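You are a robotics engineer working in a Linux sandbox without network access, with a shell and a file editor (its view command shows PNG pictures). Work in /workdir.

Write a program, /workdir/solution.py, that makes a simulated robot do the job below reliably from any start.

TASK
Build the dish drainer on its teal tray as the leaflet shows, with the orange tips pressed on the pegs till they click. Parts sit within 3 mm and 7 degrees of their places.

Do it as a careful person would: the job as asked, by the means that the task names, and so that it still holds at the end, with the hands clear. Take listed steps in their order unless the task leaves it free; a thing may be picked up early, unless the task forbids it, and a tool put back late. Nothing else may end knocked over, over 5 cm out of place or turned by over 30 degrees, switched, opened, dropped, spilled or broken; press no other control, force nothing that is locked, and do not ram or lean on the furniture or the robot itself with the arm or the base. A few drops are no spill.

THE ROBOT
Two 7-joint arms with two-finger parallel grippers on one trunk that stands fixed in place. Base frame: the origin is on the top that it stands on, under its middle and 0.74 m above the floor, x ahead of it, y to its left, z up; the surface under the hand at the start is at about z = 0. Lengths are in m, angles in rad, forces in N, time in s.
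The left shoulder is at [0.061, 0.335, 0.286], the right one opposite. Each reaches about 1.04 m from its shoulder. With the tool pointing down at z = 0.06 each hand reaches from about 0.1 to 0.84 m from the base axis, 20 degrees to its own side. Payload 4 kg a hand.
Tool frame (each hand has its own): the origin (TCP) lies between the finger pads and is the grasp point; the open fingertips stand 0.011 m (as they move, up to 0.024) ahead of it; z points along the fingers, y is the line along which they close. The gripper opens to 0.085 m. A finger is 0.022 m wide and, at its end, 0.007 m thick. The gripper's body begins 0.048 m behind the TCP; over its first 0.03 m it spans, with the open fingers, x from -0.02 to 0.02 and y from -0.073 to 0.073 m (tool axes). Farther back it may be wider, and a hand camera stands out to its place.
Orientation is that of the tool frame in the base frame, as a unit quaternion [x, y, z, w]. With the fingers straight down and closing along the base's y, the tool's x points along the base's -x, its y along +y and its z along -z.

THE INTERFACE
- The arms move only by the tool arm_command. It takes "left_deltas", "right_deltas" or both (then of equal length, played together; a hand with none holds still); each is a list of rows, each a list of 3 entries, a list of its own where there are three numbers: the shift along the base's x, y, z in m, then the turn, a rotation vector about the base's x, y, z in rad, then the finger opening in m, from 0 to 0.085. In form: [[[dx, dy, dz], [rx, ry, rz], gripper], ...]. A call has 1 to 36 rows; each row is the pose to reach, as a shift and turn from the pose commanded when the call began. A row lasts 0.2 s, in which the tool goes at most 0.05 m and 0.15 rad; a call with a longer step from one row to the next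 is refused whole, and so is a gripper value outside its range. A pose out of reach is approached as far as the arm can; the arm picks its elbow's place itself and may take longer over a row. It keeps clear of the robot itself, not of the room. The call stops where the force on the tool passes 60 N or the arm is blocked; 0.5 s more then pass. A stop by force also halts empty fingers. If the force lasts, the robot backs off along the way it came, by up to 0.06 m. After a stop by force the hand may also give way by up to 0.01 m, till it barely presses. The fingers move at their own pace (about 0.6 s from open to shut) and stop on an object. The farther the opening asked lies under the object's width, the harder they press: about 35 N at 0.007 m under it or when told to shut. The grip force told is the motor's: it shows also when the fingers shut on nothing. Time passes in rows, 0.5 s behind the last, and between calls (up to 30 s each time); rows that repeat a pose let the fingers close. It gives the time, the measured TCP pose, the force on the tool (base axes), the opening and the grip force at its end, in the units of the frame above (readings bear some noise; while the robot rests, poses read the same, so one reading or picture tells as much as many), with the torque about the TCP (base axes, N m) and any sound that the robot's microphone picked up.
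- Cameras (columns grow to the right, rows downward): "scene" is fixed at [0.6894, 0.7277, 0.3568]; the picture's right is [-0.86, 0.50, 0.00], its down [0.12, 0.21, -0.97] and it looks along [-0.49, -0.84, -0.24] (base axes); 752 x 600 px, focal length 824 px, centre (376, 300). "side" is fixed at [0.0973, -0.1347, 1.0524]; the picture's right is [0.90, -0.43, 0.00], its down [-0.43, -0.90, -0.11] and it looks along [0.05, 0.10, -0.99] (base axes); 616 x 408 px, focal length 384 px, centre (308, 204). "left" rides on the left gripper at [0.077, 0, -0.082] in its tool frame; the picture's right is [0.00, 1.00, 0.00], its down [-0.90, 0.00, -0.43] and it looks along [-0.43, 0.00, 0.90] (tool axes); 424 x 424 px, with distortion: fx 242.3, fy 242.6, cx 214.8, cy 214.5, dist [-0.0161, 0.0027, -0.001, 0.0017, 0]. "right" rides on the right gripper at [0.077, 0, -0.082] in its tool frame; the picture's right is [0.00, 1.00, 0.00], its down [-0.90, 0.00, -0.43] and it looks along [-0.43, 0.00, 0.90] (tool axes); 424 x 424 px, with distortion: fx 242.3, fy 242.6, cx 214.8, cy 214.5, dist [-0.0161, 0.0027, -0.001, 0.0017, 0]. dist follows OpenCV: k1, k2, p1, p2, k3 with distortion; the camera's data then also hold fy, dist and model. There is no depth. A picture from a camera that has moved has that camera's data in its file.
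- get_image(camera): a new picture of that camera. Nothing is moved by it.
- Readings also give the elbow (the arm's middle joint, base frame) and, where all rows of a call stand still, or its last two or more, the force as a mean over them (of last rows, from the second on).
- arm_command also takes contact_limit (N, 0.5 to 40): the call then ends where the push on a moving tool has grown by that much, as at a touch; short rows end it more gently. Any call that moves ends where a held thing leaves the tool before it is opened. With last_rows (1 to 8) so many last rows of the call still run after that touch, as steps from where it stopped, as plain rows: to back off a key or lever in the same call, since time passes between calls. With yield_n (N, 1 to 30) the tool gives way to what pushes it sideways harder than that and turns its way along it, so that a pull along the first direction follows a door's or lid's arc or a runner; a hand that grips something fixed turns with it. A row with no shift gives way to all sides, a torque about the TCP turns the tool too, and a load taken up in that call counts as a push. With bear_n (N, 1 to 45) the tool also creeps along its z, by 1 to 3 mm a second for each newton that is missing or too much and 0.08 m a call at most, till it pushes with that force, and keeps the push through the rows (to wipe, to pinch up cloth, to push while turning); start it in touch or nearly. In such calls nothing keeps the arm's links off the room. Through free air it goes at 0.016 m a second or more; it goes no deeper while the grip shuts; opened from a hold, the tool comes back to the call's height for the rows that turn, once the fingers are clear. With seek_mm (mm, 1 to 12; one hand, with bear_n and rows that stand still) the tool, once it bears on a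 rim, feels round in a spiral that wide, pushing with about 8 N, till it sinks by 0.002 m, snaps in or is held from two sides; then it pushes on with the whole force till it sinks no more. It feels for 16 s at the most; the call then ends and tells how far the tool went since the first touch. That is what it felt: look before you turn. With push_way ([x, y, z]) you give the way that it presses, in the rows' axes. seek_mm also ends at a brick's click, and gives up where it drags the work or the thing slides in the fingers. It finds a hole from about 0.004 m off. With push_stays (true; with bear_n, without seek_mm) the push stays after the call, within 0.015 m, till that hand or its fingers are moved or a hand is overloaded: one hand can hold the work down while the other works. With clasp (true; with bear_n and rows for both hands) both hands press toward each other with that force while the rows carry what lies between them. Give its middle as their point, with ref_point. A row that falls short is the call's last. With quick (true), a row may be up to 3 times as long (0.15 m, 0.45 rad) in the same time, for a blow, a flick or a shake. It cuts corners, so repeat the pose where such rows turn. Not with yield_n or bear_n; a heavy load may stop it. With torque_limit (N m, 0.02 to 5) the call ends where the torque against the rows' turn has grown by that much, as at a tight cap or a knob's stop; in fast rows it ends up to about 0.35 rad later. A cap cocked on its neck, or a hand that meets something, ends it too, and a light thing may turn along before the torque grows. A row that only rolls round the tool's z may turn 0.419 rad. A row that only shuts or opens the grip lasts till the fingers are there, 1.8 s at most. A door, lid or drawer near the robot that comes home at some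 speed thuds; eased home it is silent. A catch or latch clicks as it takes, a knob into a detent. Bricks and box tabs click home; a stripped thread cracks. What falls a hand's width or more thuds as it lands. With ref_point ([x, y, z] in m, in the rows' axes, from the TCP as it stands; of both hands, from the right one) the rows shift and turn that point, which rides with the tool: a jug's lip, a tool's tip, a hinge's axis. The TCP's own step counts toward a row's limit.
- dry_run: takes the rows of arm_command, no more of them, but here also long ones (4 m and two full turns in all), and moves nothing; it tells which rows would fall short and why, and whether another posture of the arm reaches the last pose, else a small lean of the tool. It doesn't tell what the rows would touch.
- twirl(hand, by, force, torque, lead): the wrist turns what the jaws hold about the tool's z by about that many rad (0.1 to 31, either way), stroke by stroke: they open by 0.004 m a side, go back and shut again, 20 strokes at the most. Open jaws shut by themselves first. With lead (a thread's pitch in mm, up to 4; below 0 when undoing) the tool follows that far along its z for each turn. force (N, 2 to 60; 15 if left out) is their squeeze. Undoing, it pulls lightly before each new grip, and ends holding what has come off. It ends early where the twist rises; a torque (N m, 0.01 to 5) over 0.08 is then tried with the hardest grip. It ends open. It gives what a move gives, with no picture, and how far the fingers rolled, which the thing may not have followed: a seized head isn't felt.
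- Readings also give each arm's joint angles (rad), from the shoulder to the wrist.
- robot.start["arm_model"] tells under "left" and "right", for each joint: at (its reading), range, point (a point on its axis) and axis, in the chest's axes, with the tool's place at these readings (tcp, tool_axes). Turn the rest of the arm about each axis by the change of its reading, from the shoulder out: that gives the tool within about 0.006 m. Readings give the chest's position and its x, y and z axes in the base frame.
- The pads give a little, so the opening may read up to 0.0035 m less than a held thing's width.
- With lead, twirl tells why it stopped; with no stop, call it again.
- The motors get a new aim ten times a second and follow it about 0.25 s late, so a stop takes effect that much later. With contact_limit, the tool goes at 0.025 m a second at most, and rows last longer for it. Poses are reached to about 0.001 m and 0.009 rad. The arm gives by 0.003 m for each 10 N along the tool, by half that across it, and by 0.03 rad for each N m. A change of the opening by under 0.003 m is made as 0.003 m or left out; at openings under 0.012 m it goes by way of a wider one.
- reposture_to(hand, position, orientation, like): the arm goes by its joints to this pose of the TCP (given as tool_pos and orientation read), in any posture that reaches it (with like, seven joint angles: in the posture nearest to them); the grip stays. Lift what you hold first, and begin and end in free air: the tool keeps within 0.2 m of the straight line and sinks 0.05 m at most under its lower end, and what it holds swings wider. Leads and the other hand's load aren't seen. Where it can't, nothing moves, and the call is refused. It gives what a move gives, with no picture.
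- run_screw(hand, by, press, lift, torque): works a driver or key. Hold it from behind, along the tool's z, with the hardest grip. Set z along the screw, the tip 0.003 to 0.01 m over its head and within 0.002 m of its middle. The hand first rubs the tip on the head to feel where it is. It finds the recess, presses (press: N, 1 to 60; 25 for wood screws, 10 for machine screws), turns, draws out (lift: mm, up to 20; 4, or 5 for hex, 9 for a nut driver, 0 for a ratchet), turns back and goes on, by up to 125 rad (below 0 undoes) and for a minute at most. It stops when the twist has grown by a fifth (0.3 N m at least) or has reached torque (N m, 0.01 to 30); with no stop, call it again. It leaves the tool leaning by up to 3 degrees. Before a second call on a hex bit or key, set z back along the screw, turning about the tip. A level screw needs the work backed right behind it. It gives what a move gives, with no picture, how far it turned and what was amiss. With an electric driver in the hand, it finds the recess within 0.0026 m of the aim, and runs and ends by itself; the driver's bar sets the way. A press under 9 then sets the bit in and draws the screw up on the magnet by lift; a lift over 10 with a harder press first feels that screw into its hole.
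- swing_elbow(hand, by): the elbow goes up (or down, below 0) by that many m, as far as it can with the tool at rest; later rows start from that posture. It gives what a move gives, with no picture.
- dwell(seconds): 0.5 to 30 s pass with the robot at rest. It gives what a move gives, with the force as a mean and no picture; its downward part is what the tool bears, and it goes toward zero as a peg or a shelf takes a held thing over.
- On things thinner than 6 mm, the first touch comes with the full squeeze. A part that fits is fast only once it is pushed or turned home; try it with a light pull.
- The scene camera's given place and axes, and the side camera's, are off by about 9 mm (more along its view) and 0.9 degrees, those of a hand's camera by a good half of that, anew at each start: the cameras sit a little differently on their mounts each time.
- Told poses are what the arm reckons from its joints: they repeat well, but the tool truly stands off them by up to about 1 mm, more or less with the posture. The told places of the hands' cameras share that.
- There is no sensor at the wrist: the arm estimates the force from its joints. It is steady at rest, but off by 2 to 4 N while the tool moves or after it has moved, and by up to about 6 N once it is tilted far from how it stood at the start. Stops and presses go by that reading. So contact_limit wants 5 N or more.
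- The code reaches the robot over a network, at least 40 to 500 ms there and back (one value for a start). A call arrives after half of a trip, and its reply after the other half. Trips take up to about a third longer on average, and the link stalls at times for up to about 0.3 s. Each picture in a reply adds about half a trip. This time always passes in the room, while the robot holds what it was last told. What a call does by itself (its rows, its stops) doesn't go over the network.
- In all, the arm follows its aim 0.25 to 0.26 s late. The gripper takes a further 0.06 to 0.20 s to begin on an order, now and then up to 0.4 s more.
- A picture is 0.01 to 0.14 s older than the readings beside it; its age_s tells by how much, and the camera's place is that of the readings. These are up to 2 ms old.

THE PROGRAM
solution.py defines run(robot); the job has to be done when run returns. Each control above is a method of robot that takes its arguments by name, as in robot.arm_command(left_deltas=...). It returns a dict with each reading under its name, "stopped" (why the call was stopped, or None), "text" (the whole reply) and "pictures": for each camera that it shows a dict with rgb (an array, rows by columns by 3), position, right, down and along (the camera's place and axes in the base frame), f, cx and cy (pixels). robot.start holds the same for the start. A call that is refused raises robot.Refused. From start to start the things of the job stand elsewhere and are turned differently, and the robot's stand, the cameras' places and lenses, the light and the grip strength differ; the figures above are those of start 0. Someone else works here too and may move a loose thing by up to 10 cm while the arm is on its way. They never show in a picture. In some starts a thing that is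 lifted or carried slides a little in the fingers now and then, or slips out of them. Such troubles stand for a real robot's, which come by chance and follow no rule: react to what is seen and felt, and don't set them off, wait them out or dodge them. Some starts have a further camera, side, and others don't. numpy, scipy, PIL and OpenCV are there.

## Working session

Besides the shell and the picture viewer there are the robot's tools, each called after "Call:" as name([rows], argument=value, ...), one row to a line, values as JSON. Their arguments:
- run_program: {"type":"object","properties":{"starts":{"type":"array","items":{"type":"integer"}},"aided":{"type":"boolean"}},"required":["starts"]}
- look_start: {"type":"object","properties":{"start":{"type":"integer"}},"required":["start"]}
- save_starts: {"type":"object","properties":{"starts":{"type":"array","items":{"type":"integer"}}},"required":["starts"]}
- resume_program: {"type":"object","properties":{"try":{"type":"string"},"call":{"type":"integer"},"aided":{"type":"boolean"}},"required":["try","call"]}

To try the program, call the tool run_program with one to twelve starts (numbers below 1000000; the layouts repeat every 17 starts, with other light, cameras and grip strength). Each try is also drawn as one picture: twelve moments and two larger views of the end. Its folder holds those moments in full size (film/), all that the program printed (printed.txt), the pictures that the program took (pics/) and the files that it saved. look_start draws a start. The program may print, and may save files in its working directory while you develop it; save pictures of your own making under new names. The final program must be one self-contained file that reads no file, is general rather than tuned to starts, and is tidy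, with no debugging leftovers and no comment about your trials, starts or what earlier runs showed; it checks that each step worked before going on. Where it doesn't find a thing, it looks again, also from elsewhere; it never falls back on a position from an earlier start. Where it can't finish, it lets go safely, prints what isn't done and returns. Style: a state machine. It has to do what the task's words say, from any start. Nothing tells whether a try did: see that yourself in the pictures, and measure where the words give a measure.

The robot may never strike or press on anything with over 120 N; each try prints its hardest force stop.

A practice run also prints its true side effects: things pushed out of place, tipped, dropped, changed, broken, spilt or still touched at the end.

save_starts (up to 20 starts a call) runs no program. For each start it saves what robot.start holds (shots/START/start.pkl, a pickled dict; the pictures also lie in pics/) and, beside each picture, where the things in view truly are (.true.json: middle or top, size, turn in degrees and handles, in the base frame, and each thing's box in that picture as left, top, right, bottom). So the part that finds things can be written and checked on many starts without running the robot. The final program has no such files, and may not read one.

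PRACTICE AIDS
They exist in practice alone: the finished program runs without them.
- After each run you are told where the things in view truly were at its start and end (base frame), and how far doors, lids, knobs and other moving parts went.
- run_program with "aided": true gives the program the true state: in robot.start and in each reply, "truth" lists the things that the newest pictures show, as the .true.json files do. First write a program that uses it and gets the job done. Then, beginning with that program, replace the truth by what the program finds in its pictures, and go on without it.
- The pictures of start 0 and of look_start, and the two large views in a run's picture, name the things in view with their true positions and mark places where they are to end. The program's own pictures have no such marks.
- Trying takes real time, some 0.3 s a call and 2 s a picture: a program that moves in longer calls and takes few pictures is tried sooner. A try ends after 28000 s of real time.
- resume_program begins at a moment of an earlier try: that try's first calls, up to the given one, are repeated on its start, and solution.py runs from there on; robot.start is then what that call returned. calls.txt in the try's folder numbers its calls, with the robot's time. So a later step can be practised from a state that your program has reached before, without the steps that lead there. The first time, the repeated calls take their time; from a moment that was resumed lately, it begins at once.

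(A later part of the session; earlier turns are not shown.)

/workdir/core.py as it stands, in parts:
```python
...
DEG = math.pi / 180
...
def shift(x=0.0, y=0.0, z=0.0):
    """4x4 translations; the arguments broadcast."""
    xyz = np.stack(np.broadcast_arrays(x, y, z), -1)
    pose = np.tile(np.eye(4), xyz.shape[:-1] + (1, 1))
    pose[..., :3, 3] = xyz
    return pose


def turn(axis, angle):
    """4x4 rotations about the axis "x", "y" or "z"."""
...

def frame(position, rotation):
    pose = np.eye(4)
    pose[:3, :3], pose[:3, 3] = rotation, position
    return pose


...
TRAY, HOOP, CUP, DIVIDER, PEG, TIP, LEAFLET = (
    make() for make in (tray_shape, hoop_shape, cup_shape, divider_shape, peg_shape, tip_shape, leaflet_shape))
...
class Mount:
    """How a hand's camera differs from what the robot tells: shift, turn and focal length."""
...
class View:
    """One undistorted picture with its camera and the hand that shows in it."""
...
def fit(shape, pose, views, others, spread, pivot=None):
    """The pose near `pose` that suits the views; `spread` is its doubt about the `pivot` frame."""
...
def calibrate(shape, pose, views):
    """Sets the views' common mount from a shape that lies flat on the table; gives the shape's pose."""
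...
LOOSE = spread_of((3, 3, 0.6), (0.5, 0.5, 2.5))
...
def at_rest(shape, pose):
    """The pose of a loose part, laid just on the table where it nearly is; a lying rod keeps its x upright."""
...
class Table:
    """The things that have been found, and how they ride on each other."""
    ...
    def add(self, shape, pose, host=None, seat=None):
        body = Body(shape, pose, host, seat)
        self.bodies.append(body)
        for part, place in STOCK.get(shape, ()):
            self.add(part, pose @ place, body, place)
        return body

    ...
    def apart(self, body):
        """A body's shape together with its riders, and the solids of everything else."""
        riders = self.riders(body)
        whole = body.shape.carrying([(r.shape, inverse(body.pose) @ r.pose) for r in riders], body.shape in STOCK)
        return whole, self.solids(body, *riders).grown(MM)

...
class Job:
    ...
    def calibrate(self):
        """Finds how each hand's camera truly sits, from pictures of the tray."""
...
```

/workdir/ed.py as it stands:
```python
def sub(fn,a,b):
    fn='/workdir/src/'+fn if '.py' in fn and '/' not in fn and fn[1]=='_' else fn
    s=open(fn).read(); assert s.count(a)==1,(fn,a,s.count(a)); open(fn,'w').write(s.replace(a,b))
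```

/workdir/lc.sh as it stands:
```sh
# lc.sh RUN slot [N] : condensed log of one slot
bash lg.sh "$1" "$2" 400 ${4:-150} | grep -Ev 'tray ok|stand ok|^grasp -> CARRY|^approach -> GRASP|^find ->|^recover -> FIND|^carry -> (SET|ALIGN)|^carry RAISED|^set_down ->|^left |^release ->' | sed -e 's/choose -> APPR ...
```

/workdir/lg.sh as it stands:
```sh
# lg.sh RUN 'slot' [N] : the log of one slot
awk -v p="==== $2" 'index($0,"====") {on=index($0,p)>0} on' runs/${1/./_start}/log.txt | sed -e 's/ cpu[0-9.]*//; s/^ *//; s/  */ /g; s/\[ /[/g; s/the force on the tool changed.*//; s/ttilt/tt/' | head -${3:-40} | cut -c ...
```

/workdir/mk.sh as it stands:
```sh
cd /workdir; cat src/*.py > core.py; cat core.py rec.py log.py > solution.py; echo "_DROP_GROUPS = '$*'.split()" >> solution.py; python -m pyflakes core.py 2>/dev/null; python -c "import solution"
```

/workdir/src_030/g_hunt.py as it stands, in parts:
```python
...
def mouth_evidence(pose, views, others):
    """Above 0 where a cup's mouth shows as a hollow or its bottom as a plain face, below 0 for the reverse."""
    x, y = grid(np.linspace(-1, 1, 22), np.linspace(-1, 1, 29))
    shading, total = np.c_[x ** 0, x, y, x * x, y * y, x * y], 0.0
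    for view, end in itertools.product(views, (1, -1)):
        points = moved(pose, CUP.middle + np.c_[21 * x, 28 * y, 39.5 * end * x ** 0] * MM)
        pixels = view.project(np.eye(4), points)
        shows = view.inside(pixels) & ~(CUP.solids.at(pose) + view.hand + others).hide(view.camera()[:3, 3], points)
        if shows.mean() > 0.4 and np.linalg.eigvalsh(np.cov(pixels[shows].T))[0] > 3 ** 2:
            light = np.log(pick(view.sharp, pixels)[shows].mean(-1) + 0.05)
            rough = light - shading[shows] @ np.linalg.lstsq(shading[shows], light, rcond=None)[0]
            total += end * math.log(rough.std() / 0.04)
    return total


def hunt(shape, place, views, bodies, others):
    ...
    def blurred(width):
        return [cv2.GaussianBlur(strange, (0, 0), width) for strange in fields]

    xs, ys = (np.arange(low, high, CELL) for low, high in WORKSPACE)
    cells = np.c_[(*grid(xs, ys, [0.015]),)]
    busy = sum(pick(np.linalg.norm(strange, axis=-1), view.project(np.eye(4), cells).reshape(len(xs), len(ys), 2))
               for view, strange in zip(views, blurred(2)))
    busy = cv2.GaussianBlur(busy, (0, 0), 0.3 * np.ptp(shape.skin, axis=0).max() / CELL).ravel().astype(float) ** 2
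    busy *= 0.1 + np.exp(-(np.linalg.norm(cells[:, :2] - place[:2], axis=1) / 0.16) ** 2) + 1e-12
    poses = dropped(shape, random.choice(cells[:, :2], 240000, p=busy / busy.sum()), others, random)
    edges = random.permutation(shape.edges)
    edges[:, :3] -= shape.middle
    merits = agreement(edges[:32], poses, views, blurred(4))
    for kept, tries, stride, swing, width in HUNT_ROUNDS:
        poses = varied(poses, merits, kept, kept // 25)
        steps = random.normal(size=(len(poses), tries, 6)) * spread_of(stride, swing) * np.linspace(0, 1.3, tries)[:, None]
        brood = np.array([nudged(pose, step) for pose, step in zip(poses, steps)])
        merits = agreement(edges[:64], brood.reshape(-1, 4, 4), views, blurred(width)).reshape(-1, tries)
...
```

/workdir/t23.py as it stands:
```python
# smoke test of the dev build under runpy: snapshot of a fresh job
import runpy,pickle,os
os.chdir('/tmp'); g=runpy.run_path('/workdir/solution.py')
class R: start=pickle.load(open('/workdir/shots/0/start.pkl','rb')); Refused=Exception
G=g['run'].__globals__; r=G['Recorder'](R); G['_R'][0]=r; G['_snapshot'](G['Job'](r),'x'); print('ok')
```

View /workdir/v/m1.png

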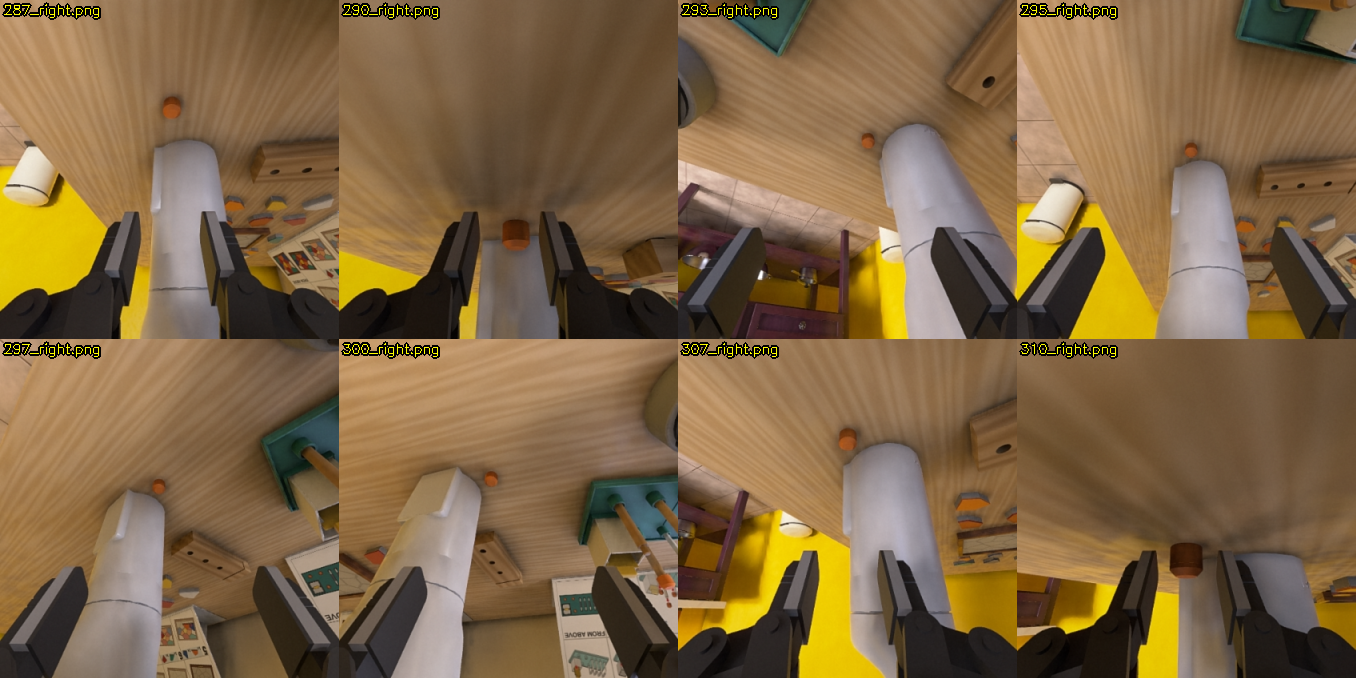

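```bash
cd /workdir; cat > t35.py <<'EOF'
import glob,json,cv2,numpy as np
from core import *
def load(f,mount,w):
    d=json.load(open(f.replace('.png','.json'))); d['rgb']=cv2.imread(f)[...,::-1].copy(); return View(d,mount,w)
F=sorted(glob.glob('runs/031_start228/pics/*_right.png')); M=Mount()
for f in F[:12]: print(f[-13:], json.load(open(f.replace('.png','.json')))['position'], end='; ')
V=[load(f,M,0.085) for f in F[3:9]]
r=calibrate(TRAY,shift(0.182,0.008)@turn('z',-100*DEG),V); print('\n',r.quality,r.pose[:3,3],(M.error*[1e3,1e3,1e3,57,57,57,100]).round(1))
T=Table(); b=T.add(TIP,shift(0.039,-0.228))
for n in (287,290,307,310):
    v=load(f'runs/031_start228/pics/{n}_right.png',M,0.033)
    whole,others=T.apart(b); f=fit(whole,at_rest(TIP,b.pose),[v],others,LOOSE,shift(*b.middle)); print(n,round(f.quality,2),round(f.shown),round(f.evidence),(f.pose[:3,3]*1000).round(1)); b.pose=f.pose
EOF
python t35.py; sed -n 1,130p src/d_vision.py
```

```text
000_right.png [0.365, -0.6088, 0.3822]; 018_right.png [0.2821, -0.501, 0.4509]; 021_right.png [0.4602, -0.2999, 0.4793]; 023_right.png [0.2702, -0.0592, 0.4791]; 027_right.png [0.1848, -0.1346, 0.2613]; 030_right.png [0.3203, 0.0437, 0.2622]; 032_right.png [0.2114, 0.0521, 0.2922]; 035_right.png [0.1594, 0.0516, 0.2925]; 037_right.png [0.1339, -0.0069, 0.2929]; 151_right.png [0.2279, -0.1295, 0.1989]; 155_right.png [0.2071, -0.1417, 0.1111]; 159_right.png [0.2084, 0.0106, 0.2496]; 
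 0.8822413830404087 [0.18245667 0.00799267 0.        ] [ 0.6 -4.5 19.  -0.   0.1  0.1  0.1]
287 0.64 53 25 [  39.3 -228.5   -0. ]
290 0.18 51 -4 [  40.8 -231.5    0.5]
307 0.16 56 -4 [ 4.900e+01 -2.401e+02  1.000e-01]
310 0.38 49 17 [  47.7 -250.5    1.9]


# ---------------------------------------------------------------- pictures

POLARITY = {TEAL: 2 * unit(np.array([-1.0, 0.7, 0.3])), DARK: unit(np.array([-1.0, -1.0, -1.0]))}
PIXEL_ERROR = 1.0
CHANCE = 0.25
WORKSPACE = ((-0.1, 0.76), (-0.72, 0.72))


def ramp(value, zero, one):
    return np.clip((value - zero) / (one - zero), 0, 1)


def pick(image, pixels):
    """The image's values at subpixel places."""
    flat = pixels.reshape(-1, pixels.shape[-2], 2).astype(np.float32)
    values = cv2.remap(image, flat, None, cv2.INTER_LINEAR, borderMode=cv2.BORDER_REPLICATE)
    return values.reshape(pixels.shape[:-1] + image.shape[2:])


def colour_maps(image):
    """For each pixel, how well it suits each colour of the kit, judged against the table's wood."""
    logs = np.log(image + 6)
    tone = np.dstack([logs[..., 0] - logs[..., 1], logs[..., 2] - logs[..., 1], logs.mean(-1)])
    wooden = (tone[..., 0] > 0.05) & (tone[..., 1] < -0.12) & (tone[..., 1] > -0.9) & (tone[..., 2] > 3.8)
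    table = np.median(tone[wooden], 0) if wooden.sum() > 500 else np.array([0.25, -0.35, 4.8])
    red, blue, light = np.moveaxis(tone - table, -1, 0)
    maps = {
        TEAL: ramp(red, -0.25, -0.5),
        PALE: ramp(red, -0.6, -0.45) * ramp(red, 0.2, 0.08) * ramp(blue, -0.7, -0.4) * ramp(light, -1.2, -0.7),
        GREY: ramp(red, -0.6, -0.45) * ramp(red, 0.05, -0.08) * ramp(blue, -0.1, 0.08) * ramp(light, 0.3, 0),
        PAPER: ramp(red, -0.6, -0.45) * ramp(red, 0.03, -0.06) * ramp(light, -0.5, -0.2),
        ORANGE: ramp(red, 0.12, 0.27),
        YELLOW: ramp(blue + 2.5 * red, -0.12, -0.35) * ramp(blue, -0.1, -0.25),
        WOOD: ramp(np.abs(red), 0.35, 0.2) * ramp(np.abs(blue), 0.55, 0.35) * ramp(light, -1.8, -1.3),
        DARK: ramp(light, -0.3, -0.8),
    }
    return np.array([maps[colour] for colour in sorted(maps)], np.float32), math.exp(table[2])


@dataclass
class Mount:
    """How a hand's camera differs from what the robot tells: shift, turn and focal length."""
    error: np.ndarray = field(default_factory=lambda: np.zeros(7))


class View:
    """One undistorted picture with its camera and the hand that shows in it."""

    def __init__(self, picture, mount, width):
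        axes = Rotation.from_matrix(np.c_[picture["right"], picture["down"], picture["along"]]).as_matrix()
        self.told, self.mount = frame(picture["position"], axes), mount
        self.focal = np.array([picture["f"], picture.get("fy", picture["f"])])
        self.centre = np.array([picture["cx"], picture["cy"]]) - 0.5
        self.tool = self.told @ inverse(CAMERA_ON_TOOL)
        self.hand = hand_solids(round(max(width, 0) / MM)).at(self.tool)
        rgb = np.asarray(picture["rgb"], np.float32)
        self.size = np.array(rgb.shape[1::-1])
        lens = frame([0, 0, 0], np.r_[np.c_[np.diag(self.focal), self.centre], [[0, 0, 1]]])[:3, :3]
        places = cv2.initUndistortRectifyMap(lens, np.array(picture.get("dist", np.zeros(5)), float), None, lens,
                                             rgb.shape[1::-1], cv2.CV_32FC1)
        rgb = np.maximum(cv2.remap(rgb, *places, cv2.INTER_CUBIC, borderMode=cv2.BORDER_REPLICATE), 0)
        soft = cv2.GaussianBlur(rgb, (0, 0), 0.8)
        self.colours, brightness = colour_maps(soft)
        self.sharp, self.soft = cv2.GaussianBlur(rgb, (0, 0), 0.5) / brightness, soft / brightness

    def camera(self, error=None):
        error = self.mount.error if error is None else error
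        return self.told @ nudged(np.eye(4), error[:6])

    def project(self, pose, points, error=None):
        """Pixels of points of a thing at a pose, or at each of a stack of poses."""
        error = self.mount.error if error is None else error
        seen = moved(inverse(self.camera(error)) @ pose, points)
        return seen[..., :2] / np.maximum(seen[..., 2:], 0.01) * self.focal * (1 + error[6]) + self.centre

    def inside(self, pixels, border=4):
        return ((pixels > border) & (pixels < self.size - 1 - border)).all(-1)

    def on_level(self, pixels, height):
        """Where the rays of these pixels meet a level plane."""
        camera = self.camera()
        flat = (pixels - self.centre) / (self.focal * (1 + self.mount.error[6]))
        rays = np.c_[flat, np.ones(len(flat))] @ camera[:3, :3].T
        return camera[:3, 3] + rays * (height - camera[2, 3]) / np.minimum(rays[:, 2:], -1e-3)

    def suits(self, colours, pixels):
        """How well the picture suits the colour of each sample (last axis) at these pixels."""
        stacked = np.clip(pixels, 0, self.size - 1) + np.c_[0 * colours, colours * self.size[1]]
        return pick(self.colours.reshape(-1, self.size[0]), stacked)


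# ---------------------------------------------------------------- finding shapes in pictures

@dataclass
class Trace:
    """The edge samples of a shape that show in a view, with their outward normals in the picture."""
    view: View
    points: np.ndarray
    normals: np.ndarray
    colours: np.ndarray
    weights: np.ndarray
    lengths: np.ndarray
    leniency: float  # what an edge of the wrong colour still counts; the fingers shade what they hold

    def suits(self, pixels):
        return self.leniency + (1 - self.leniency) * self.view.suits(self.colours, pixels)


def trace(view, shape, pose, others, thinning=1):
    rows = shape.edges[::thinning]
    eye = (inverse(pose) @ view.camera())[:3, 3]
    sight = unit(rows[:, :3] - eye)
    across = np.cross(rows[:, 3:6], sight)
    foreshortening = np.linalg.norm(across, axis=1)
    across, inward = unit(across), rows[:, 6:9]
    lean = (across * inward).sum(1)
    out = np.where(lean[:, None] > 0, -across, across)
    points = rows[:, :3] + rows[:, 9:10] * out
    in_outline = np.abs(lean) >= 0.7 * np.linalg.norm(inward, axis=1)
    pixels = view.project(pose, points)
    keep = (in_outline | (rows[:, 11] > 0)) & (foreshortening > 0.08) & view.inside(pixels)
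    keep[keep] = ~shape.solids.grown(-0.4 * MM).hide(eye, points[keep])
    from_hand = view.hand.distance(moved(pose, rows[::8, :3] + rows[::8, 9:10] * out[::8])).min(initial=1.0)
    blockers = view.hand.grown(-MM if from_hand < 8 * MM else MM) + others
    keep[keep] = ~blockers.hide(view.camera()[:3, 3], moved(pose, points[keep]))
    points, pixels = points[keep], pixels[keep]
    along = view.project(pose, points + MM * rows[keep, 3:6]) - pixels
    normals = unit(along[:, ::-1] * [1, -1])
```

```bash
cd /workdir; grep -h "RAISED" runs/02*/log.txt runs/01[5-9]*/log.txt | sed -e 's/ *\([a-z_]*\) RAISED \([A-Za-z]*\).* line \([a-z_<>]*\) .*/\1 \2 \3/' | sort | uniq -c | sort -rn; grep -l "RAISED [^B]" runs/*/log.txt; grep -h "RAISED [^B]" runs/*/log.txt | cut -c1-260; sed -n 130,323p src/d_vision.py
```

```text
     78 carry Blocked travel
     12 insert Blocked insert
      7 set_down Blocked travel
      6 press Blocked press
      5 approach Blocked travel
      3 find Blocked travel
      3 carry Blocked sight
      1 leave Blocked travel
      1 grasp Blocked grasp
      1 align Blocked sight
      1 align Blocked align
runs/014_start3/log.txt
runs/014_start4/log.txt
  find RAISED ValueError('zero-size array to reduction operation minimum which has no identity') line _amin 47
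  find RAISED ValueError('zero-size array to reduction operation minimum which has no identity') line _amin 47
    normals = unit(along[:, ::-1] * [1, -1])
    normals *= np.sign((normals * (view.project(pose, points + MM * out[keep]) - pixels)).sum(1))[:, None]
    lengths, worth = np.linalg.norm(along, axis=1), np.where(in_outline[keep] | (rows[keep, 10] == DARK), 1, 0.6)
    return Trace(view, points, normals, rows[keep, 10].astype(int), np.minimum(lengths, 1) * worth, lengths * worth,
                 0.6 if from_hand < 3 * MM else 0.15)


def strength(step, colours):
    """The size of a colour step from outside to inside, with its sign where that is known."""
    size = np.sqrt((step ** 2).sum(-1))
    for colour, way in POLARITY.items():
        size = np.where(colours == colour, np.maximum(step @ way, 0), size)
    return size


def support(traces, poses, slack):
    """For each pose, the share of the edges that have their contrast within `slack` pixels."""
    total, weight = np.zeros(len(poses)), 10.0
    for t in traces:
        if len(t.points):
            pixels = t.view.project(poses, t.points)
            inner, outer = pixels - slack * t.normals, pixels + slack * t.normals
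            step = strength(pick(t.view.soft, inner) - pick(t.view.soft, outer), t.colours) ** 2
            total += (step / (step + 0.22 ** 2) * t.suits(inner) * t.view.inside(pixels, 0)) @ t.weights
            weight += t.weights.sum()
    return total / weight


def measure(t, pose, reach):
    """Where each edge truly lies along its normal, and how clear it is (0 to 1)."""
    pixels = t.view.project(pose, t.points)
    offsets = np.arange(-reach - 1, reach + 1.01, 0.5)
    places = pixels + offsets[:, None, None] * t.normals
    sideways = t.normals[:, ::-1] * [1, -1] * np.where(t.colours == DARK, 0.3, 0.9)[:, None]
    profile = sum(pick(t.view.sharp, places + k * sideways) for k in (-1, 0, 1)) / 3
    step = strength(profile[:-2] - profile[2:], t.colours)
    before, peak, after = step[:-2], step[1:-1], step[2:]
    suits = t.suits(places[2:-2] - np.where(t.colours == TEAL, 2.5, 1.5)[:, None] * t.normals)
    merit = peak * suits * ((peak >= before) & (peak >= after))
    best = np.argmax(merit * np.exp(-(offsets[2:-2, None] / reach) ** 2), 0), np.arange(len(pixels))
    bend = np.maximum(2 * peak[best] - before[best] - after[best], 1e-6)
    offset = offsets[2:-2][best[0]] + np.clip(0.25 * (after[best] - before[best]) / bend, -0.25, 0.25)
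    clear = peak[best] ** 2 / (peak[best] ** 2 + 0.07 ** 2) * suits[best] * (merit[best] > 0)
    return pixels + offset[:, None] * t.normals, clear


def solve(misses, start, spread, weights, tolerance):
    """Robust least squares for parameters whose prior is 0 +- spread."""
    values = start.copy()
    for _ in range(4):
        miss = misses(values)
        slope = np.stack([misses(values + 0.01 * spread * way) - miss for way in np.eye(len(values))], 1) / 0.01
        trust = weights / (1 + (miss / tolerance) ** 2) / PIXEL_ERROR ** 2
        information = slope.T @ (trust[:, None] * slope) + np.eye(len(values))
        values = values - spread * np.linalg.solve(information, slope.T @ (trust * miss) + values / spread)
    return values


@dataclass
class Fit:
    pose: np.ndarray
    quality: float  # the share of the edges in view that lie where they should
    shown: float  # how much edge is in view
    evidence: float = 0.0  # the length of edge that is found beyond what chance would give


def spread_of(shift_mm, turn_deg):
    return np.r_[np.multiply(shift_mm, MM * np.ones(3)), np.multiply(turn_deg, DEG * np.ones(3))]


def fit(shape, pose, views, others, spread, pivot=None):
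    """The pose near `pose` that suits the views; `spread` is its doubt about the `pivot` frame."""
    pivot = pose if pivot is None else pivot
    from_pivot = inverse(pivot) @ pose
    others = others.near(pose[:3, 3], 0.35)
    random = np.random.default_rng(0)

    def posed(step):
        return pivot @ nudged(np.eye(4), step) @ from_pivot

    def roughed(step, rounds):
        for scale, slack in rounds:
            steps = step + np.r_[np.zeros((1, 6)), random.normal(size=(400, 6))] * scale * spread
            traces = [trace(view, shape, posed(step), others, 2) for view in views]
            step = steps[np.argmax(support(traces, posed(steps), slack) - 0.004 * ((steps / spread) ** 2).sum(1))]
        return step

    def refined(step):
        for reach in (3, 2, 2):
            traces = [t for t in (trace(view, shape, posed(step), others) for view in views) if len(t.points)]
            if not traces:
                return -np.inf, Fit(pose, 0.0, 0.0)
            found = [measure(t, posed(step), reach) for t in traces]
            clear = np.concatenate([c * t.weights for t, (_, c) in zip(traces, found)])

            def misses(values):
                at = posed(values)
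                return np.concatenate([((t.view.project(at, t.points) - places) * t.normals).sum(1)
                                       for t, (places, _) in zip(traces, found)])

            step = solve(misses, step, spread, clear, reach / 3)
        weights, lengths = np.concatenate([(t.weights, t.lengths) for t in traces], 1)
        hits = np.concatenate([c for _, c in found]) * np.exp(-(misses(step) / 1.2) ** 2)
        result = Fit(posed(step), hits @ weights / (weights.sum() + 5), weights.sum(), (hits - CHANCE) @ lengths)
        return result.evidence - 0.004 * lengths.sum() * ((step / spread) ** 2).sum(), result

    schedules = ([], [(0.6, 2.2), (0.25, 1.6)], [(1.2, 3.0), (0.5, 2.2), (0.2, 1.6)], [(1.6, 3.0), (0.6, 2.2), (0.2, 1.6)])
    return max((refined(roughed(np.zeros(6), rounds)) for rounds in schedules), key=lambda pair: pair[0])[1]


def patches(views, others, colour, height, size):
    """Places on a level plane, best first, where the views agree on a patch of a colour, about `size` across."""
    if not views:
        return []
    cell = min(size / 4, 15 * MM)
    xs, ys = np.arange(*WORKSPACE[0], cell), np.arange(*WORKSPACE[1], cell)
    points = np.c_[(*grid(xs, ys), np.full(len(xs) * len(ys), height))]
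    pixels = [view.project(np.eye(4), points).reshape(len(xs), len(ys), 2) for view in views]
    seen = np.array([view.inside(places).ravel() for view, places in zip(views, pixels)])
    values = seen * [pick(view.colours[colour], places).ravel() for view, places in zip(views, pixels)]
    coloured = values.max(0) > 0.5
    for view, shows in zip(views, seen):
        for batch in np.array_split(np.flatnonzero(shows & coloured), 4):
            shows[batch] = ~(view.hand.grown(2 * MM) + others).hide(view.camera()[:3, 3], points[batch])
    level = ((values * seen).sum(0) / (seen.sum(0) + 0.3)).reshape(len(xs), len(ys)) ** 2
    level = cv2.GaussianBlur(level, (0, 0), size / cell / 4) - cv2.GaussianBlur(level, (0, 0), size / cell)
    peaks = np.flatnonzero((level >= cv2.dilate(level, np.ones((5, 5)))) & (level > 0.015))
    return points[peaks[np.argsort(-level.ravel()[peaks])]]


def is_orange_dot(point, views, others):
    """Whether the views show orange at a point but none round it: a tip, and not a larger thing."""
    angle, marks = np.linspace(0, 2 * math.pi, 16, endpoint=False), []
    circle = np.c_[np.cos(angle), np.sin(angle)]
    for view in views:
        camera = view.camera()
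        rings = point + np.array([4.5 * circle, 21 * circle]) * MM @ camera[:3, :2].T
        pixels = view.project(np.eye(4), rings)
        if view.inside(pixels).all() and not (view.hand.grown(3 * MM) + others).hide(camera[:3, 3], rings[0]).any():
            marks.append(pick(view.colours[ORANGE], pixels).mean(1) @ [1, -2])
    return np.median(marks or [0]) > 0.72


def best_views(views, shape, pose, others, count):
    shown = np.array([trace(view, shape, pose, others, 4).weights.sum() for view in views])
    return [views[i] for i in np.argsort(-shown)[:count] if shown[i] > 0]


def search(shape, guesses, radius, views, others, spread, count):
    """Up to `count` different fits, best first, of a shape that lies within `radius` of a guessed pose.

    The guesses come as one stack of poses for each place.
    """
    stride = max(3 * MM, radius / 9)
    offsets = np.arange(-radius, radius + MM, stride)
    shifts, thinning, ranked = shift(*grid(offsets, offsets)), 1 + len(shape.edges) // 200, []
    for stack in guesses:
        near = others.near(stack[0, :3, 3], 0.3)
        clear = best_views(views, shape, stack[0], near, 4)
        for guess in stack:
            traces = [trace(view, shape, guess, near, thinning) for view in clear[:3]]
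            merit = support(traces, shifts @ guess, 1.3 + stride / (4 * MM))
            ranked.append((merit.max(), shifts[np.argmax(merit)] @ guess, clear))
    tried, fits, middle = [], [], shape.edges[None, :, :3].mean(1)
    for _, pose, clear in sorted(ranked, key=lambda entry: -entry[0]):
        if len(tried) < count and all(gap(pose, other)[0] > 15 * MM or gap(pose, other)[1] > 0.3 for other in tried):
            tried.append(pose)
            fits.append(fit(shape, pose, clear, others, spread, frame(moved(pose, middle)[0], np.eye(3))))
    return sorted(fits, key=lambda found: -found.quality)


def calibrate(shape, pose, views):
    """Sets the views' common mount from a shape that lies flat on the table; gives the shape's pose."""
    mount, nothing, pose = views[0].mount, Solids(), levelled(pose)
    poses = [fit(shape, pose, [view], nothing, spread_of((9, 9, 7), (1, 1, 2.5))).pose for view in views]
    spread = np.r_[spread_of(5, 0.6), 0.008, 0.03, 0.03, 0.2]
    values = np.r_[mount.error, np.zeros(3)]

    def posed(values):
        return pose @ shift(*values[7:9]) @ turn("z", values[9])

    for tolerance in (10, 2, 0.7, 0.7):
        traces = [trace(view, shape, own, nothing) for view, own in zip(views, poses)]
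        found = [measure(t, own, 2) for t, own in zip(traces, poses)]

        def misses(values):
            return np.concatenate([((t.view.project(posed(values), t.points, values[:7]) - places) * t.normals).sum(1)
                                   for t, (places, _) in zip(traces, found)])

        clear = np.concatenate([c * t.weights for t, (_, c) in zip(traces, found)])
        values = solve(misses, values, spread, 0.2 * clear, tolerance)
        if tolerance <= 2:
            mount.error, poses = values[:7], [posed(values)] * len(views)
    return Fit(posed(values), clear @ np.exp(-(misses(values) / 1.2) ** 2) / sum(t.weights.sum() for t in traces), 1.0)
```

```bash
cd /workdir; cat > /tmp/e.py <<'EOF'
from ed import sub
sub('g_hunt.py', '''    busy *= 0.1 + np.exp(-(np.linalg.norm(cells[:, :2] - place[:2], axis=1) / 0.16) ** 2) + 1e-12
''', '''    busy = (busy + 1e-12) * (0.1 + np.exp(-(np.linalg.norm(cells[:, :2] - place[:2], axis=1) / 0.16) ** 2))
''')
sub('g_hunt.py', '''math.log(rough.std() / 0.04)''', '''math.log(max(rough.std(), 0.002) / 0.04)''')
EOF
python /tmp/e.py; sh mk.sh hoop cup divider peg tip; echo "_ABORT=7" >> solution.py; python t23.py
```

```text
ok
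```

Call:
run_program(starts=[55,56,57,58], aided=true)

```text
start 55: the program ran to its end; ended at 1283 s after 608 calls; force stops 0; side effects: drainer tip1 is still touched; picture: runs/032_start55/film.png
truly, at the start (base frame, m): drainer tray middle [0.285, -0.026, 0.017], turned 81.0 degrees; plate hoop middle [0.365, 0.373, 0.053], turned -127.0 degrees; plate hoop middle [0.341, 0.341, 0.053], turned -127.0 degrees; plate hoop middle [0.317, 0.309, 0.053], turned -127.0 degrees; plate hoop middle [0.293, 0.277, 0.053], turned -127.0 degrees; cup peg middle [0.231, -0.297, 0.061], turned -90.0 degrees; cup peg middle [0.275, -0.297, 0.061], turned -90.0 degrees; cup peg middle [0.319, -0.297, 0.061], turned -90.0 degrees; cutlery cup middle [0.137, 0.125, 0.039], turned 26.0 degrees; cup divider middle [0.366, -0.297, 0.055], turned -90.0 degrees; peg tip middle [0.145, 0.205, 0.009], turned 141.0 degrees; peg tip middle [0.155, -0.202, 0.009], turned -54.0 degrees; peg tip middle [0.4, -0.216, 0.009], turned 43.0 degrees; dish drainer leaflet middle [0.547, -0.023, 0.133], turned -85.0 degrees; mosaic trivet leaflet middle [0.579, -0.69, 0.133], turned -90.0 degrees; tile shard middle [0.405, -0.423, 0.007], turned -38.0 degrees
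truly, at the end (base frame, m): drainer tray middle [0.285, -0.026, 0.017], turned 81.0 degrees; plate hoop middle [0.269, -0.133, 0.059], turned 81.0 degrees; plate hoop middle [0.274, -0.101, 0.059], turned 82.0 degrees; plate hoop middle [0.279, -0.07, 0.059], turned -99.0 degrees; plate hoop middle [0.283, -0.04, 0.059], turned -99.0 degrees; cup peg middle [0.332, 0.003, 0.067], turned -138.0 degrees; cup peg middle [0.341, 0.063, 0.066], turned -98.0 degrees; cup peg middle [0.249, 0.015, 0.067], turned -1.0 degrees; cutlery cup middle [0.274, 0.073, 0.053], turned 81.0 degrees; cup divider middle [0.274, 0.073, 0.065], turned -99.0 degrees; peg tip middle [0.145, 0.205, 0.009], turned 141.0 degrees; peg tip middle [0.341, 0.062, 0.128], turned -9.0 degrees; peg tip middle [0.249, 0.015, 0.116], turned 81.0 degrees; dish drainer leaflet middle [0.547, -0.023, 0.133], turned -85.0 degrees; hoop block middle [0.329, 0.325, 0.013], turned -127.0 degrees; peg block middle [0.299, -0.297, 0.014], turned -90.0 degrees
hoop 1, align: backing off.
hoop 2, carry: backing off.
hoop 2, recover: the part is not in the fingers.
hoop 2, recover: looking for the hoop.
hoop 2, carry: the part has slid in the fingers.
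cutlery cup, carry: backing off.
cutlery cup, recover: the part is not in the fingers.
cutlery cup, recover: looking for the cup.
divider, carry: backing off.
divider, recover: the part is not in the fingers.
divider, recover: looking for the divider.
divider, carry: the part has slid in the fingers.
peg 3, carry: backing off.
peg 3, recover: the part is not in the fingers.
peg 3, recover: looking for the peg.
tip 2, carry: backing off.
tip 2, recover: the part is not in the fingers.
tip 2, recover: looking for the tip.
tip 2, carry: the part has slid in the fingers.
tip 2, align: the part has slid in the fingers.
tip 2, insert: backing off.
tip 2, insert: backing off.
tip 2, insert: backing off.
tip 2, insert: backing off.
tip 2, align: the part has slid in the fingers.
tip 2, insert: backing off.
t1283 [hoop 1] align!, watch, [hoop 2] DROP, handed, [cutlery cup] DROP, [divider] DROP, handed, [peg 2] watch, [peg 3] DROP, handed, watch, [tip 2] DROP, slid, watch, slid, slid, slid, insert!, watch, insert!, watch, insert!, watch, insert!, set down, slid, watch, slid, slid, slid, insert!, ABORT

start 56: the program ran to its end; ended at 1408 s after 494 calls; force stops 0; side effects: none; picture: runs/032_start56/film.png
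truly, at the start (base frame, m): drainer tray middle [0.284, 0.11, 0.017], turned -98.0 degrees; plate hoop middle [0.37, 0.422, 0.053], turned -79.0 degrees; plate hoop middle [0.377, 0.383, 0.053], turned -79.0 degrees; plate hoop middle [0.384, 0.344, 0.053], turned -79.0 degrees; plate hoop middle [0.392, 0.304, 0.053], turned -79.0 degrees; cup peg middle [0.156, -0.23, 0.061], turned -93.0 degrees; cup peg middle [0.2, -0.233, 0.061], turned -93.0 degrees; cup peg middle [0.243, -0.235, 0.061], turned -93.0 degrees; cutlery cup middle [0.338, -0.113, 0.039], turned -73.0 degrees; cup divider middle [0.289, -0.238, 0.055], turned -93.0 degrees; peg tip middle [0.155, 0.016, 0.009], turned 55.0 degrees; peg tip middle [0.165, 0.07, 0.009], turned 43.0 degrees; peg tip middle [0.236, 0.285, 0.009], turned -101.0 degrees; dish drainer leaflet middle [0.523, 0.041, 0.133], turned -98.0 degrees; hoop block middle [0.381, 0.363, 0.013], turned -79.0 degrees; peg block middle [0.224, -0.234, 0.014], turned -93.0 degrees
truly, at the end (base frame, m): drainer tray middle [0.284, 0.11, 0.017], turned -98.0 degrees; plate hoop middle [0.285, 0.121, 0.059], turned -98.0 degrees; plate hoop middle [0.29, 0.153, 0.059], turned -98.0 degrees; plate hoop middle [0.294, 0.185, 0.059], turned -98.0 degrees; plate hoop middle [0.299, 0.217, 0.059], turned -98.0 degrees; cup peg middle [0.237, 0.079, 0.067], turned 23.0 degrees; cup peg middle [0.229, 0.02, 0.067], turned 67.0 degrees; cup peg middle [0.32, 0.068, 0.067], turned -110.0 degrees; cutlery cup middle [0.296, 0.011, 0.053], turned -98.0 degrees; cup divider middle [0.296, 0.012, 0.065], turned -98.0 degrees; peg tip middle [0.284, 0.064, 0.023], turned 49.0 degrees; peg tip middle [0.32, 0.068, 0.116], turned 18.0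 degrees; peg tip middle [0.229, 0.02, 0.116], turned -81.0 degrees; dish drainer leaflet middle [0.529, 0.041, 0.133], turned -98.0 degrees; trivet frame middle [0.28, -0.64, 0.01], turned -90.0 degrees; tile shard middle [0.215, -0.469, 0.007], turned -37.0 degrees
hoop 4, carry: backing off.
hoop 4, recover: the part is not in the fingers.
hoop 4, recover: looking for the hoop.
cutlery cup, carry: backing off.
cutlery cup, recover: the part is not in the fingers.
cutlery cup, recover: looking for the cup.
divider, carry: backing off.
divider, recover: the part is not in the fingers.
divider, recover: looking for the divider.
peg 1, carry: backing off.
peg 1, recover: the part is not in the fingers.
peg 1, recover: looking for the peg.
tip 1, carry: backing off.
tip 1, recover: the part is not in the fingers.
tip 1, recover: looking for the tip.
tip 3, choose: looking for the tip.
tip 3, choose: looking for the tip.
tip 3, choose: looking for the tip.
tip 3, choose: looking for the tip.
tip 3, choose: looking for the tip.
tip 3, choose: looking for the tip.
tip 3, choose: looking for the tip.
t1408 [hoop 4] DROP, handed, [cutlery cup] DROP, [divider] DROP, handed, watch, [peg 1] DROP, handed, [tip 1] DROP, [tip 3] choose>lost tip, choose>lost tip, choose>lost tip, choose>lost tip, choose>lost tip, choose>lost tip, choose>lost tip, ABORT

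start 57: the program ran to its end; ended at 1262 s after 455 calls; force stops 0; side effects: none; picture: runs/032_start57/film.png
truly, at the start (base frame, m): drainer tray middle [0.294, 0.093, 0.017], turned -62.0 degrees; plate hoop middle [0.3, 0.436, 0.053], turned -97.0 degrees; plate hoop middle [0.294, 0.396, 0.053], turned -97.0 degrees; plate hoop middle [0.289, 0.357, 0.053], turned -97.0 degrees; plate hoop middle [0.284, 0.317, 0.053], turned -97.0 degrees; cup peg middle [0.262, -0.206, 0.061], turned -90.0 degrees; cup peg middle [0.306, -0.206, 0.061], turned -90.0 degrees; cup peg middle [0.35, -0.206, 0.061], turned -90.0 degrees; cutlery cup middle [0.177, -0.289, 0.039], turned -79.0 degrees; cup divider middle [0.396, -0.206, 0.055], turned -90.0 degrees; peg tip middle [0.473, -0.159, 0.009], turned 74.0 degrees; peg tip middle [0.292, -0.136, 0.009], turned -21.0 degrees; peg tip middle [0.476, -0.083, 0.009], turned 117.0 degrees; dish drainer leaflet middle [0.615, -0.019, 0.133], turned -92.0 degrees; peg block middle [0.33, -0.206, 0.014], turned -90.0 degrees; tile shard middle [0.455, -0.373, 0.007], turned -38.0 degrees
truly, at the end (base frame, m): drainer tray middle [0.294, 0.093, 0.017], turned -62.0 degrees; plate hoop middle [0.289, 0.104, 0.059], turned -62.0 degrees; plate hoop middle [0.273, 0.132, 0.059], turned -62.0 degrees; plate hoop middle [0.257, 0.162, 0.059], turned -62.0 degrees; plate hoop middle [0.243, 0.188, 0.059], turned -62.0 degrees; cup peg middle [0.274, 0.041, 0.067], turned -46.0 degrees; cup peg middle [0.302, -0.012, 0.067], turned -61.0 degrees; cup peg middle [0.348, 0.081, 0.067], turned -43.0 degrees; cutlery cup middle [0.362, 0.021, 0.053], turned -62.0 degrees; cup divider middle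 [0.362, 0.022, 0.065], turned -62.0 degrees; peg tip middle [0.348, 0.081, 0.116], turned 99.0 degrees; peg tip middle [0.274, 0.041, 0.116], turned -1.0 degrees; peg tip middle [0.302, -0.012, 0.116], turned 148.0 degrees; tile shard middle [0.265, -0.469, 0.007], turned -37.0 degrees; trivet frame middle [0.33, -0.64, 0.01], turned -90.0 degrees; tile shard middle [0.357, -0.469, 0.007], turned -94.0 degrees
hoop 2, carry: backing off.
hoop 2, recover: the part is not in the fingers.
hoop 2, recover: looking for the hoop.
hoop 2, carry: the part is not in the fingers.
hoop 2, carry: looking for the hoop.
cutlery cup, carry: backing off.
cutlery cup, recover: the part is not in the fingers.
cutlery cup, recover: looking for the cup.
divider, carry: backing off.
divider, recover: the part is not in the fingers.
divider, recover: looking for the divider.
peg 1, carry: backing off.
peg 1, recover: the part is not in the fingers.
peg 1, recover: looking for the peg.
tip 1, carry: backing off.
tip 1, recover: the part is not in the fingers.
tip 1, recover: looking for the tip.
The dish drainer is built.
t1262 [hoop 2] DROP, SLIP, carry>lost hoop, [hoop 4] handed, [cutlery cup] DROP, [divider] DROP, handed, [peg 1] DROP, set down, [tip 1] DROP

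start 58: the program ran to its end; ended at 828 s after 305 calls; force stops 0; side effects: none; picture: runs/032_start58/film.png
truly, at the start (base frame, m): drainer tray middle [0.182, 0.008, 0.017], turned -100.0 degrees; plate hoop middle [0.302, 0.315, 0.053], turned -99.0 degrees; plate hoop middle [0.295, 0.276, 0.053], turned -99.0 degrees; plate hoop middle [0.289, 0.236, 0.053], turned -99.0 degrees; plate hoop middle [0.283, 0.197, 0.053], turned -99.0 degrees; cup peg middle [0.185, -0.323, 0.061], turned -85.0 degrees; cup peg middle [0.229, -0.319, 0.061], turned -85.0 degrees; cup peg middle [0.273, -0.314, 0.061], turned -85.0 degrees; cutlery cup middle [0.123, -0.205, 0.039], turned 36.0 degrees; cup divider middle [0.319, -0.31, 0.055], turned -85.0 degrees; peg tip middle [0.038, 0.222, 0.009], turned -85.0 degrees; peg tip middle [0.33, 0.014, 0.009], turned 51.0 degrees; peg tip middle [0.039, -0.228, 0.009], turned -111.0 degrees; tile shard middle [0.355, -0.474, 0.007], turned -38.0 degrees; dish drainer leaflet middle [0.499, -0.008, 0.133], turned -96.0 degrees; tile shard middle [0.347, -0.566, 0.007], turned -100.0 degrees
truly, at the end (base frame, m): drainer tray middle [0.182, 0.008, 0.017], turned -100.0 degrees; plate hoop middle [0.184, 0.02, 0.059], turned -100.0 degrees; plate hoop middle [0.19, 0.052, 0.059], turned 80.0 degrees; plate hoop middle [0.195, 0.083, 0.059], turned -100.0 degrees; plate hoop middle [0.2, 0.115, 0.059], turned -100.0 degrees; cup peg middle [0.185, -0.323, 0.061], turned -85.0 degrees; cup peg middle [0.229, -0.319, 0.061], turned -85.0 degrees; cup peg middle [0.273, -0.314, 0.061], turned -85.0 degrees; cutlery cup middle [0.191, -0.091, 0.053], turned 80.0 degrees; cup divider middle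 [0.189, -0.19, 0.004], turned -159.0 degrees; peg tip middle [0.038, 0.222, 0.009], turned -85.0 degrees; peg tip middle [0.33, 0.014, 0.009], turned 51.0 degrees; peg tip middle [0.025, -0.231, 0.009], turned -113.0 degrees; peg block middle [0.253, -0.316, 0.014], turned -85.0 degrees; soap pump middle [0.275, 0.705, 0.079], turned -90.0 degrees; soap pump middle [0.335, 0.705, 0.079], turned -90.0 degrees
hoop 3, carry: backing off.
hoop 3, recover: the part is not in the fingers.
hoop 3, recover: looking for the hoop.
cutlery cup, carry: backing off.
cutlery cup, recover: the part is not in the fingers.
cutlery cup, recover: looking for the cup.
cutlery cup, carry: backing off.
cutlery cup, recover: the part is not in the fingers.
cutlery cup, recover: looking for the cup.
divider, carry: backing off.
divider, recover: the part is not in the fingers.
divider, recover: looking for the divider.
divider, choose: looking for the divider.
divider, choose: looking for the divider.
divider, choose: looking for the divider.
divider, choose: looking for the divider.
divider, choose: looking for the divider.
divider, choose: looking for the divider.
t828 [hoop 3] DROP, handed, [cutlery cup] DROP, SLIP, reversed, handed, [divider] DROP, choose>lost divider, choose>lost divider, choose>lost divider, choose>lost divider, choose>lost divider, choose>lost divider, ABORT
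```

```bash
cd /workdir; bash lc.sh 032.55 "tip 2" 46 150; echo; grep -A40 "DROPPED" runs/032_start56/log.txt | grep "rediscover tip" | cut -c1-190 | head -7; echo; grep "rediscover divider\|==== divider" runs/032_start58/log.txt | cut -c1-190 | head -7
```

```text
 #419 t933 tip 2 right lean 30 w19 cost 1.9 at [154. -203. -1.] tilt 0.1
#421 tip ok v1 q0.63 s53 d[0.8 1.3 0.6] r0.1 tilt 0.0 err [-0.1 -0.1 -0.5] tt 0
#424 tip ok v1 q0.68 s52 d[0. -1.5 0.7] r0.1 tilt 0.0 err [-0.1 -1.6 0.2] tt 0
DROPPED at row 20 of 23 [326. 61. 209.]
#440 rediscover tip False v4 q0.41 e11 [146. 204. 9.] t131 err [92. 47.4 42.2] tt 0
#454 rediscover tip False v10 q0.49 e24 [183. 304. 6.] t42 err [92. 47.4 42.2] tt 0
#463 rediscover tip True v4 err [-0.5 1.3 0.8] tt 89
 #463 t1052 tip 2 left lean 16 w19 cost 2.2 at [182. 305. 2.] tilt 18.7
#465 tip ok v1 q0.34 s50 d[0. 0.2 -0. ] r0.3 tilt 18.7 err [-0.5 1.5 0.8] tt 89
#468 tip ok v1 q0.33 s54 d[-0.9 -0.7 -0.4] r0.0 tilt 18.7 err [-1.5 0.7 0.4] tt 89
#472 tray NO v1 q0.56 s123 d[-0.9 0.5 -0.9] r0.4 tilt 0.2 err [-0.9 0.3 -1.1] tt 0
#472 peg ok v1 q0.58 s75 d[0.2 0.6 -0.5] r0.7 tilt 0.4 err [0.5 0.9 -0.6] tt 0
#472 held tip v1 q0.40 ev 5/14 SLID d[3.7 0.4 1.3] r28.3 tilt 28.4 err [-2.2 -0.1 -0.5] tt 93
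watch True
#477 peg ok v2 q0.60 s126 d[0. -0.5 -0.6] r0.5 tilt 0.3 err [-1.1 1.1 -2.2] tt 0
#477 held tip v2 q0.33 ev 2/11 SLID d[2. 0.2 3.5] r12.0 tilt 12.2 err [-1.6 -0.8 2.5] tt 93
#480 tray NO v1 q0.48 s118 d[-0.2 0.3 -0. ] r0.1 tilt 0.1 err [-1.1 0.5 -1.2] tt 0
#480 tray NO v2 q0.49 s168 d[0.4 0.2 0.7] r0.3 tilt 0.3 err [-0.6 0.4 -0.4] tt 0
#480 peg ok v2 q0.59 s141 d[0.4 0.1 1.2] r0.3 tilt 0.6 err [-0.4 1.2 -1.1] tt 0
#480 held tip v2 q0.37 ev 14/16 d[-0.7 0. -0.4] r0.4 tilt 0.6 err [-1.2 -0.6 2.7] tt 93
#483 tray NO v1 q0.48 s118 d[0.1 0.3 -0. ] r0.1 tilt 0.1 err [-0.9 0.5 -1.2] tt 0
#483 tray NO v2 q0.49 s168 d[0.6 0.2 0.6] r0.3 tilt 0.3 err [-0.4 0.4 -0.5] tt 0
#483 peg ok v2 q0.61 s113 d[0.1 0. 0.3] r0.4 tilt 0.9 err [0. 1.4 -0.8] tt 0
#483 held tip v2 q0.43 ev 10/21 SLID d[3.8 0.7 -1.5] r17.7 tilt 17.9 err [0.5 -0.4 0.6] tt 93
#486 tray NO v1 q0.47 s109 d[-0.5 0.2 -0.3] r0.1 tilt 0.2 err [-1.5 0.4 -1.5] tt 0
#486 tray NO v2 q0.48 s158 d[0.4 0.1 0.5] r0.4 tilt 0.4 err [-0.6 0.2 -0.6] tt 0
#486 peg ok v2 q0.58 s124 d[-0. -0. -0.5] r0.3 tilt 1.1 err [0.2 1.2 -1.4] tt 0
#486 held tip v2 q0.43 ev 20/21 SLID d[-1.1 -0.5 2.4] r0.2 tilt 0.5 err [-1.4 -0.6 2.7] tt 91
#489 tray NO v1 q0.45 s109 d[-0.6 0.1 -0.5] r0.1 tilt 0.2 err [-1.6 0.3 -1.6] tt 0
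#489 tray NO v2 q0.48 s160 d[0.5 -0.1 0.6] r0.5 tilt 0.5 err [-0.6 0. -0.6] tt 0
#489 peg ok v2 q0.60 s124 d[0. 0. 0.1] r0.2 tilt 1.1 err [0.2 1.1 -0.3] tt 0
#489 held tip v2 q0.42 ev 18/19 d[-0.5 0. -0.6] r0.2 tilt 0.1 err [-1.5 0. 2.1] tt 92
align -> INSERT #489 t1105 misfit [-0.7 0.3 14.3] lean 1.1 w17.2
#490 play [7] off [0.2 -0.6 19.3] F[1.8, 3.7, 2.6] w17.2 
#491 play [7] off [0.5 -0.7 19.3] F[1.4, 3.4, 2.7] w17.2 
#492 play [7] off [0.6 0. 19.3] F[2.4, 2.7, 2.1] w17.2 
#493 play [7] off [-0.2 0.2 19.3] F[0.8, 2.8, 2.3] w17.2 
#494 play [7] off [0.3 -0.7 19.1] F[2.1, 2.9, 1.6] w17.2 
#495 play [7] off [0.6 1. 19. ] F[2.4, 2.4, 2.6] w17.2 
#496 play [7] off [0.3 -0.6 19.2] F[1.9, 3.6, 2.7] w17.2 
insert RAISED Blocked() line insert 2025
recover -> CARRY #498 t1119 
#504 tray NO v1 q0.44 s96 d[0.1 0.5 -0.5] r0.2 tilt 0.2 err [-0.8 0.7 -1.6] tt 0
#504 peg ok v1 q0.56 s88 d[-0.5 -0.1 -0.3] r0.6 tilt 0.5 err [-0.8 0.9 -1.6] tt 0
#504 held tip v1 q0.42 ev 15/16 d[2.1 0. -1.8] r0.5 tilt 0.3 err [1.1 -0.1 0.4] tt 92
watch True

     #397 rediscover tip True v4   err [-0.8  0.5  0.9] tt 0

  choose -> APPROACH #237 t580 cpu0.3 ==== divider right  lean 0 w12 cost 1.2 at [ 317. -311.    8.] tilt 0.5
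     #261 rediscover divider True v4   err [0.4 0.1 0.1] tt 87
     #270 rediscover divider True v4   err [-0.6  1.3  0.1] tt 87
     #279 rediscover divider True v4   err [-0.7  1.4  0.1] tt 87
     #288 rediscover divider True v4   err [-0.4  1.1  0.1] tt 87
     #297 rediscover divider True v4   err [-0.6  1.3  0.1] tt 87
     #306 rediscover divider True v4   err [-0.7  0.9  0.1] tt 87
```

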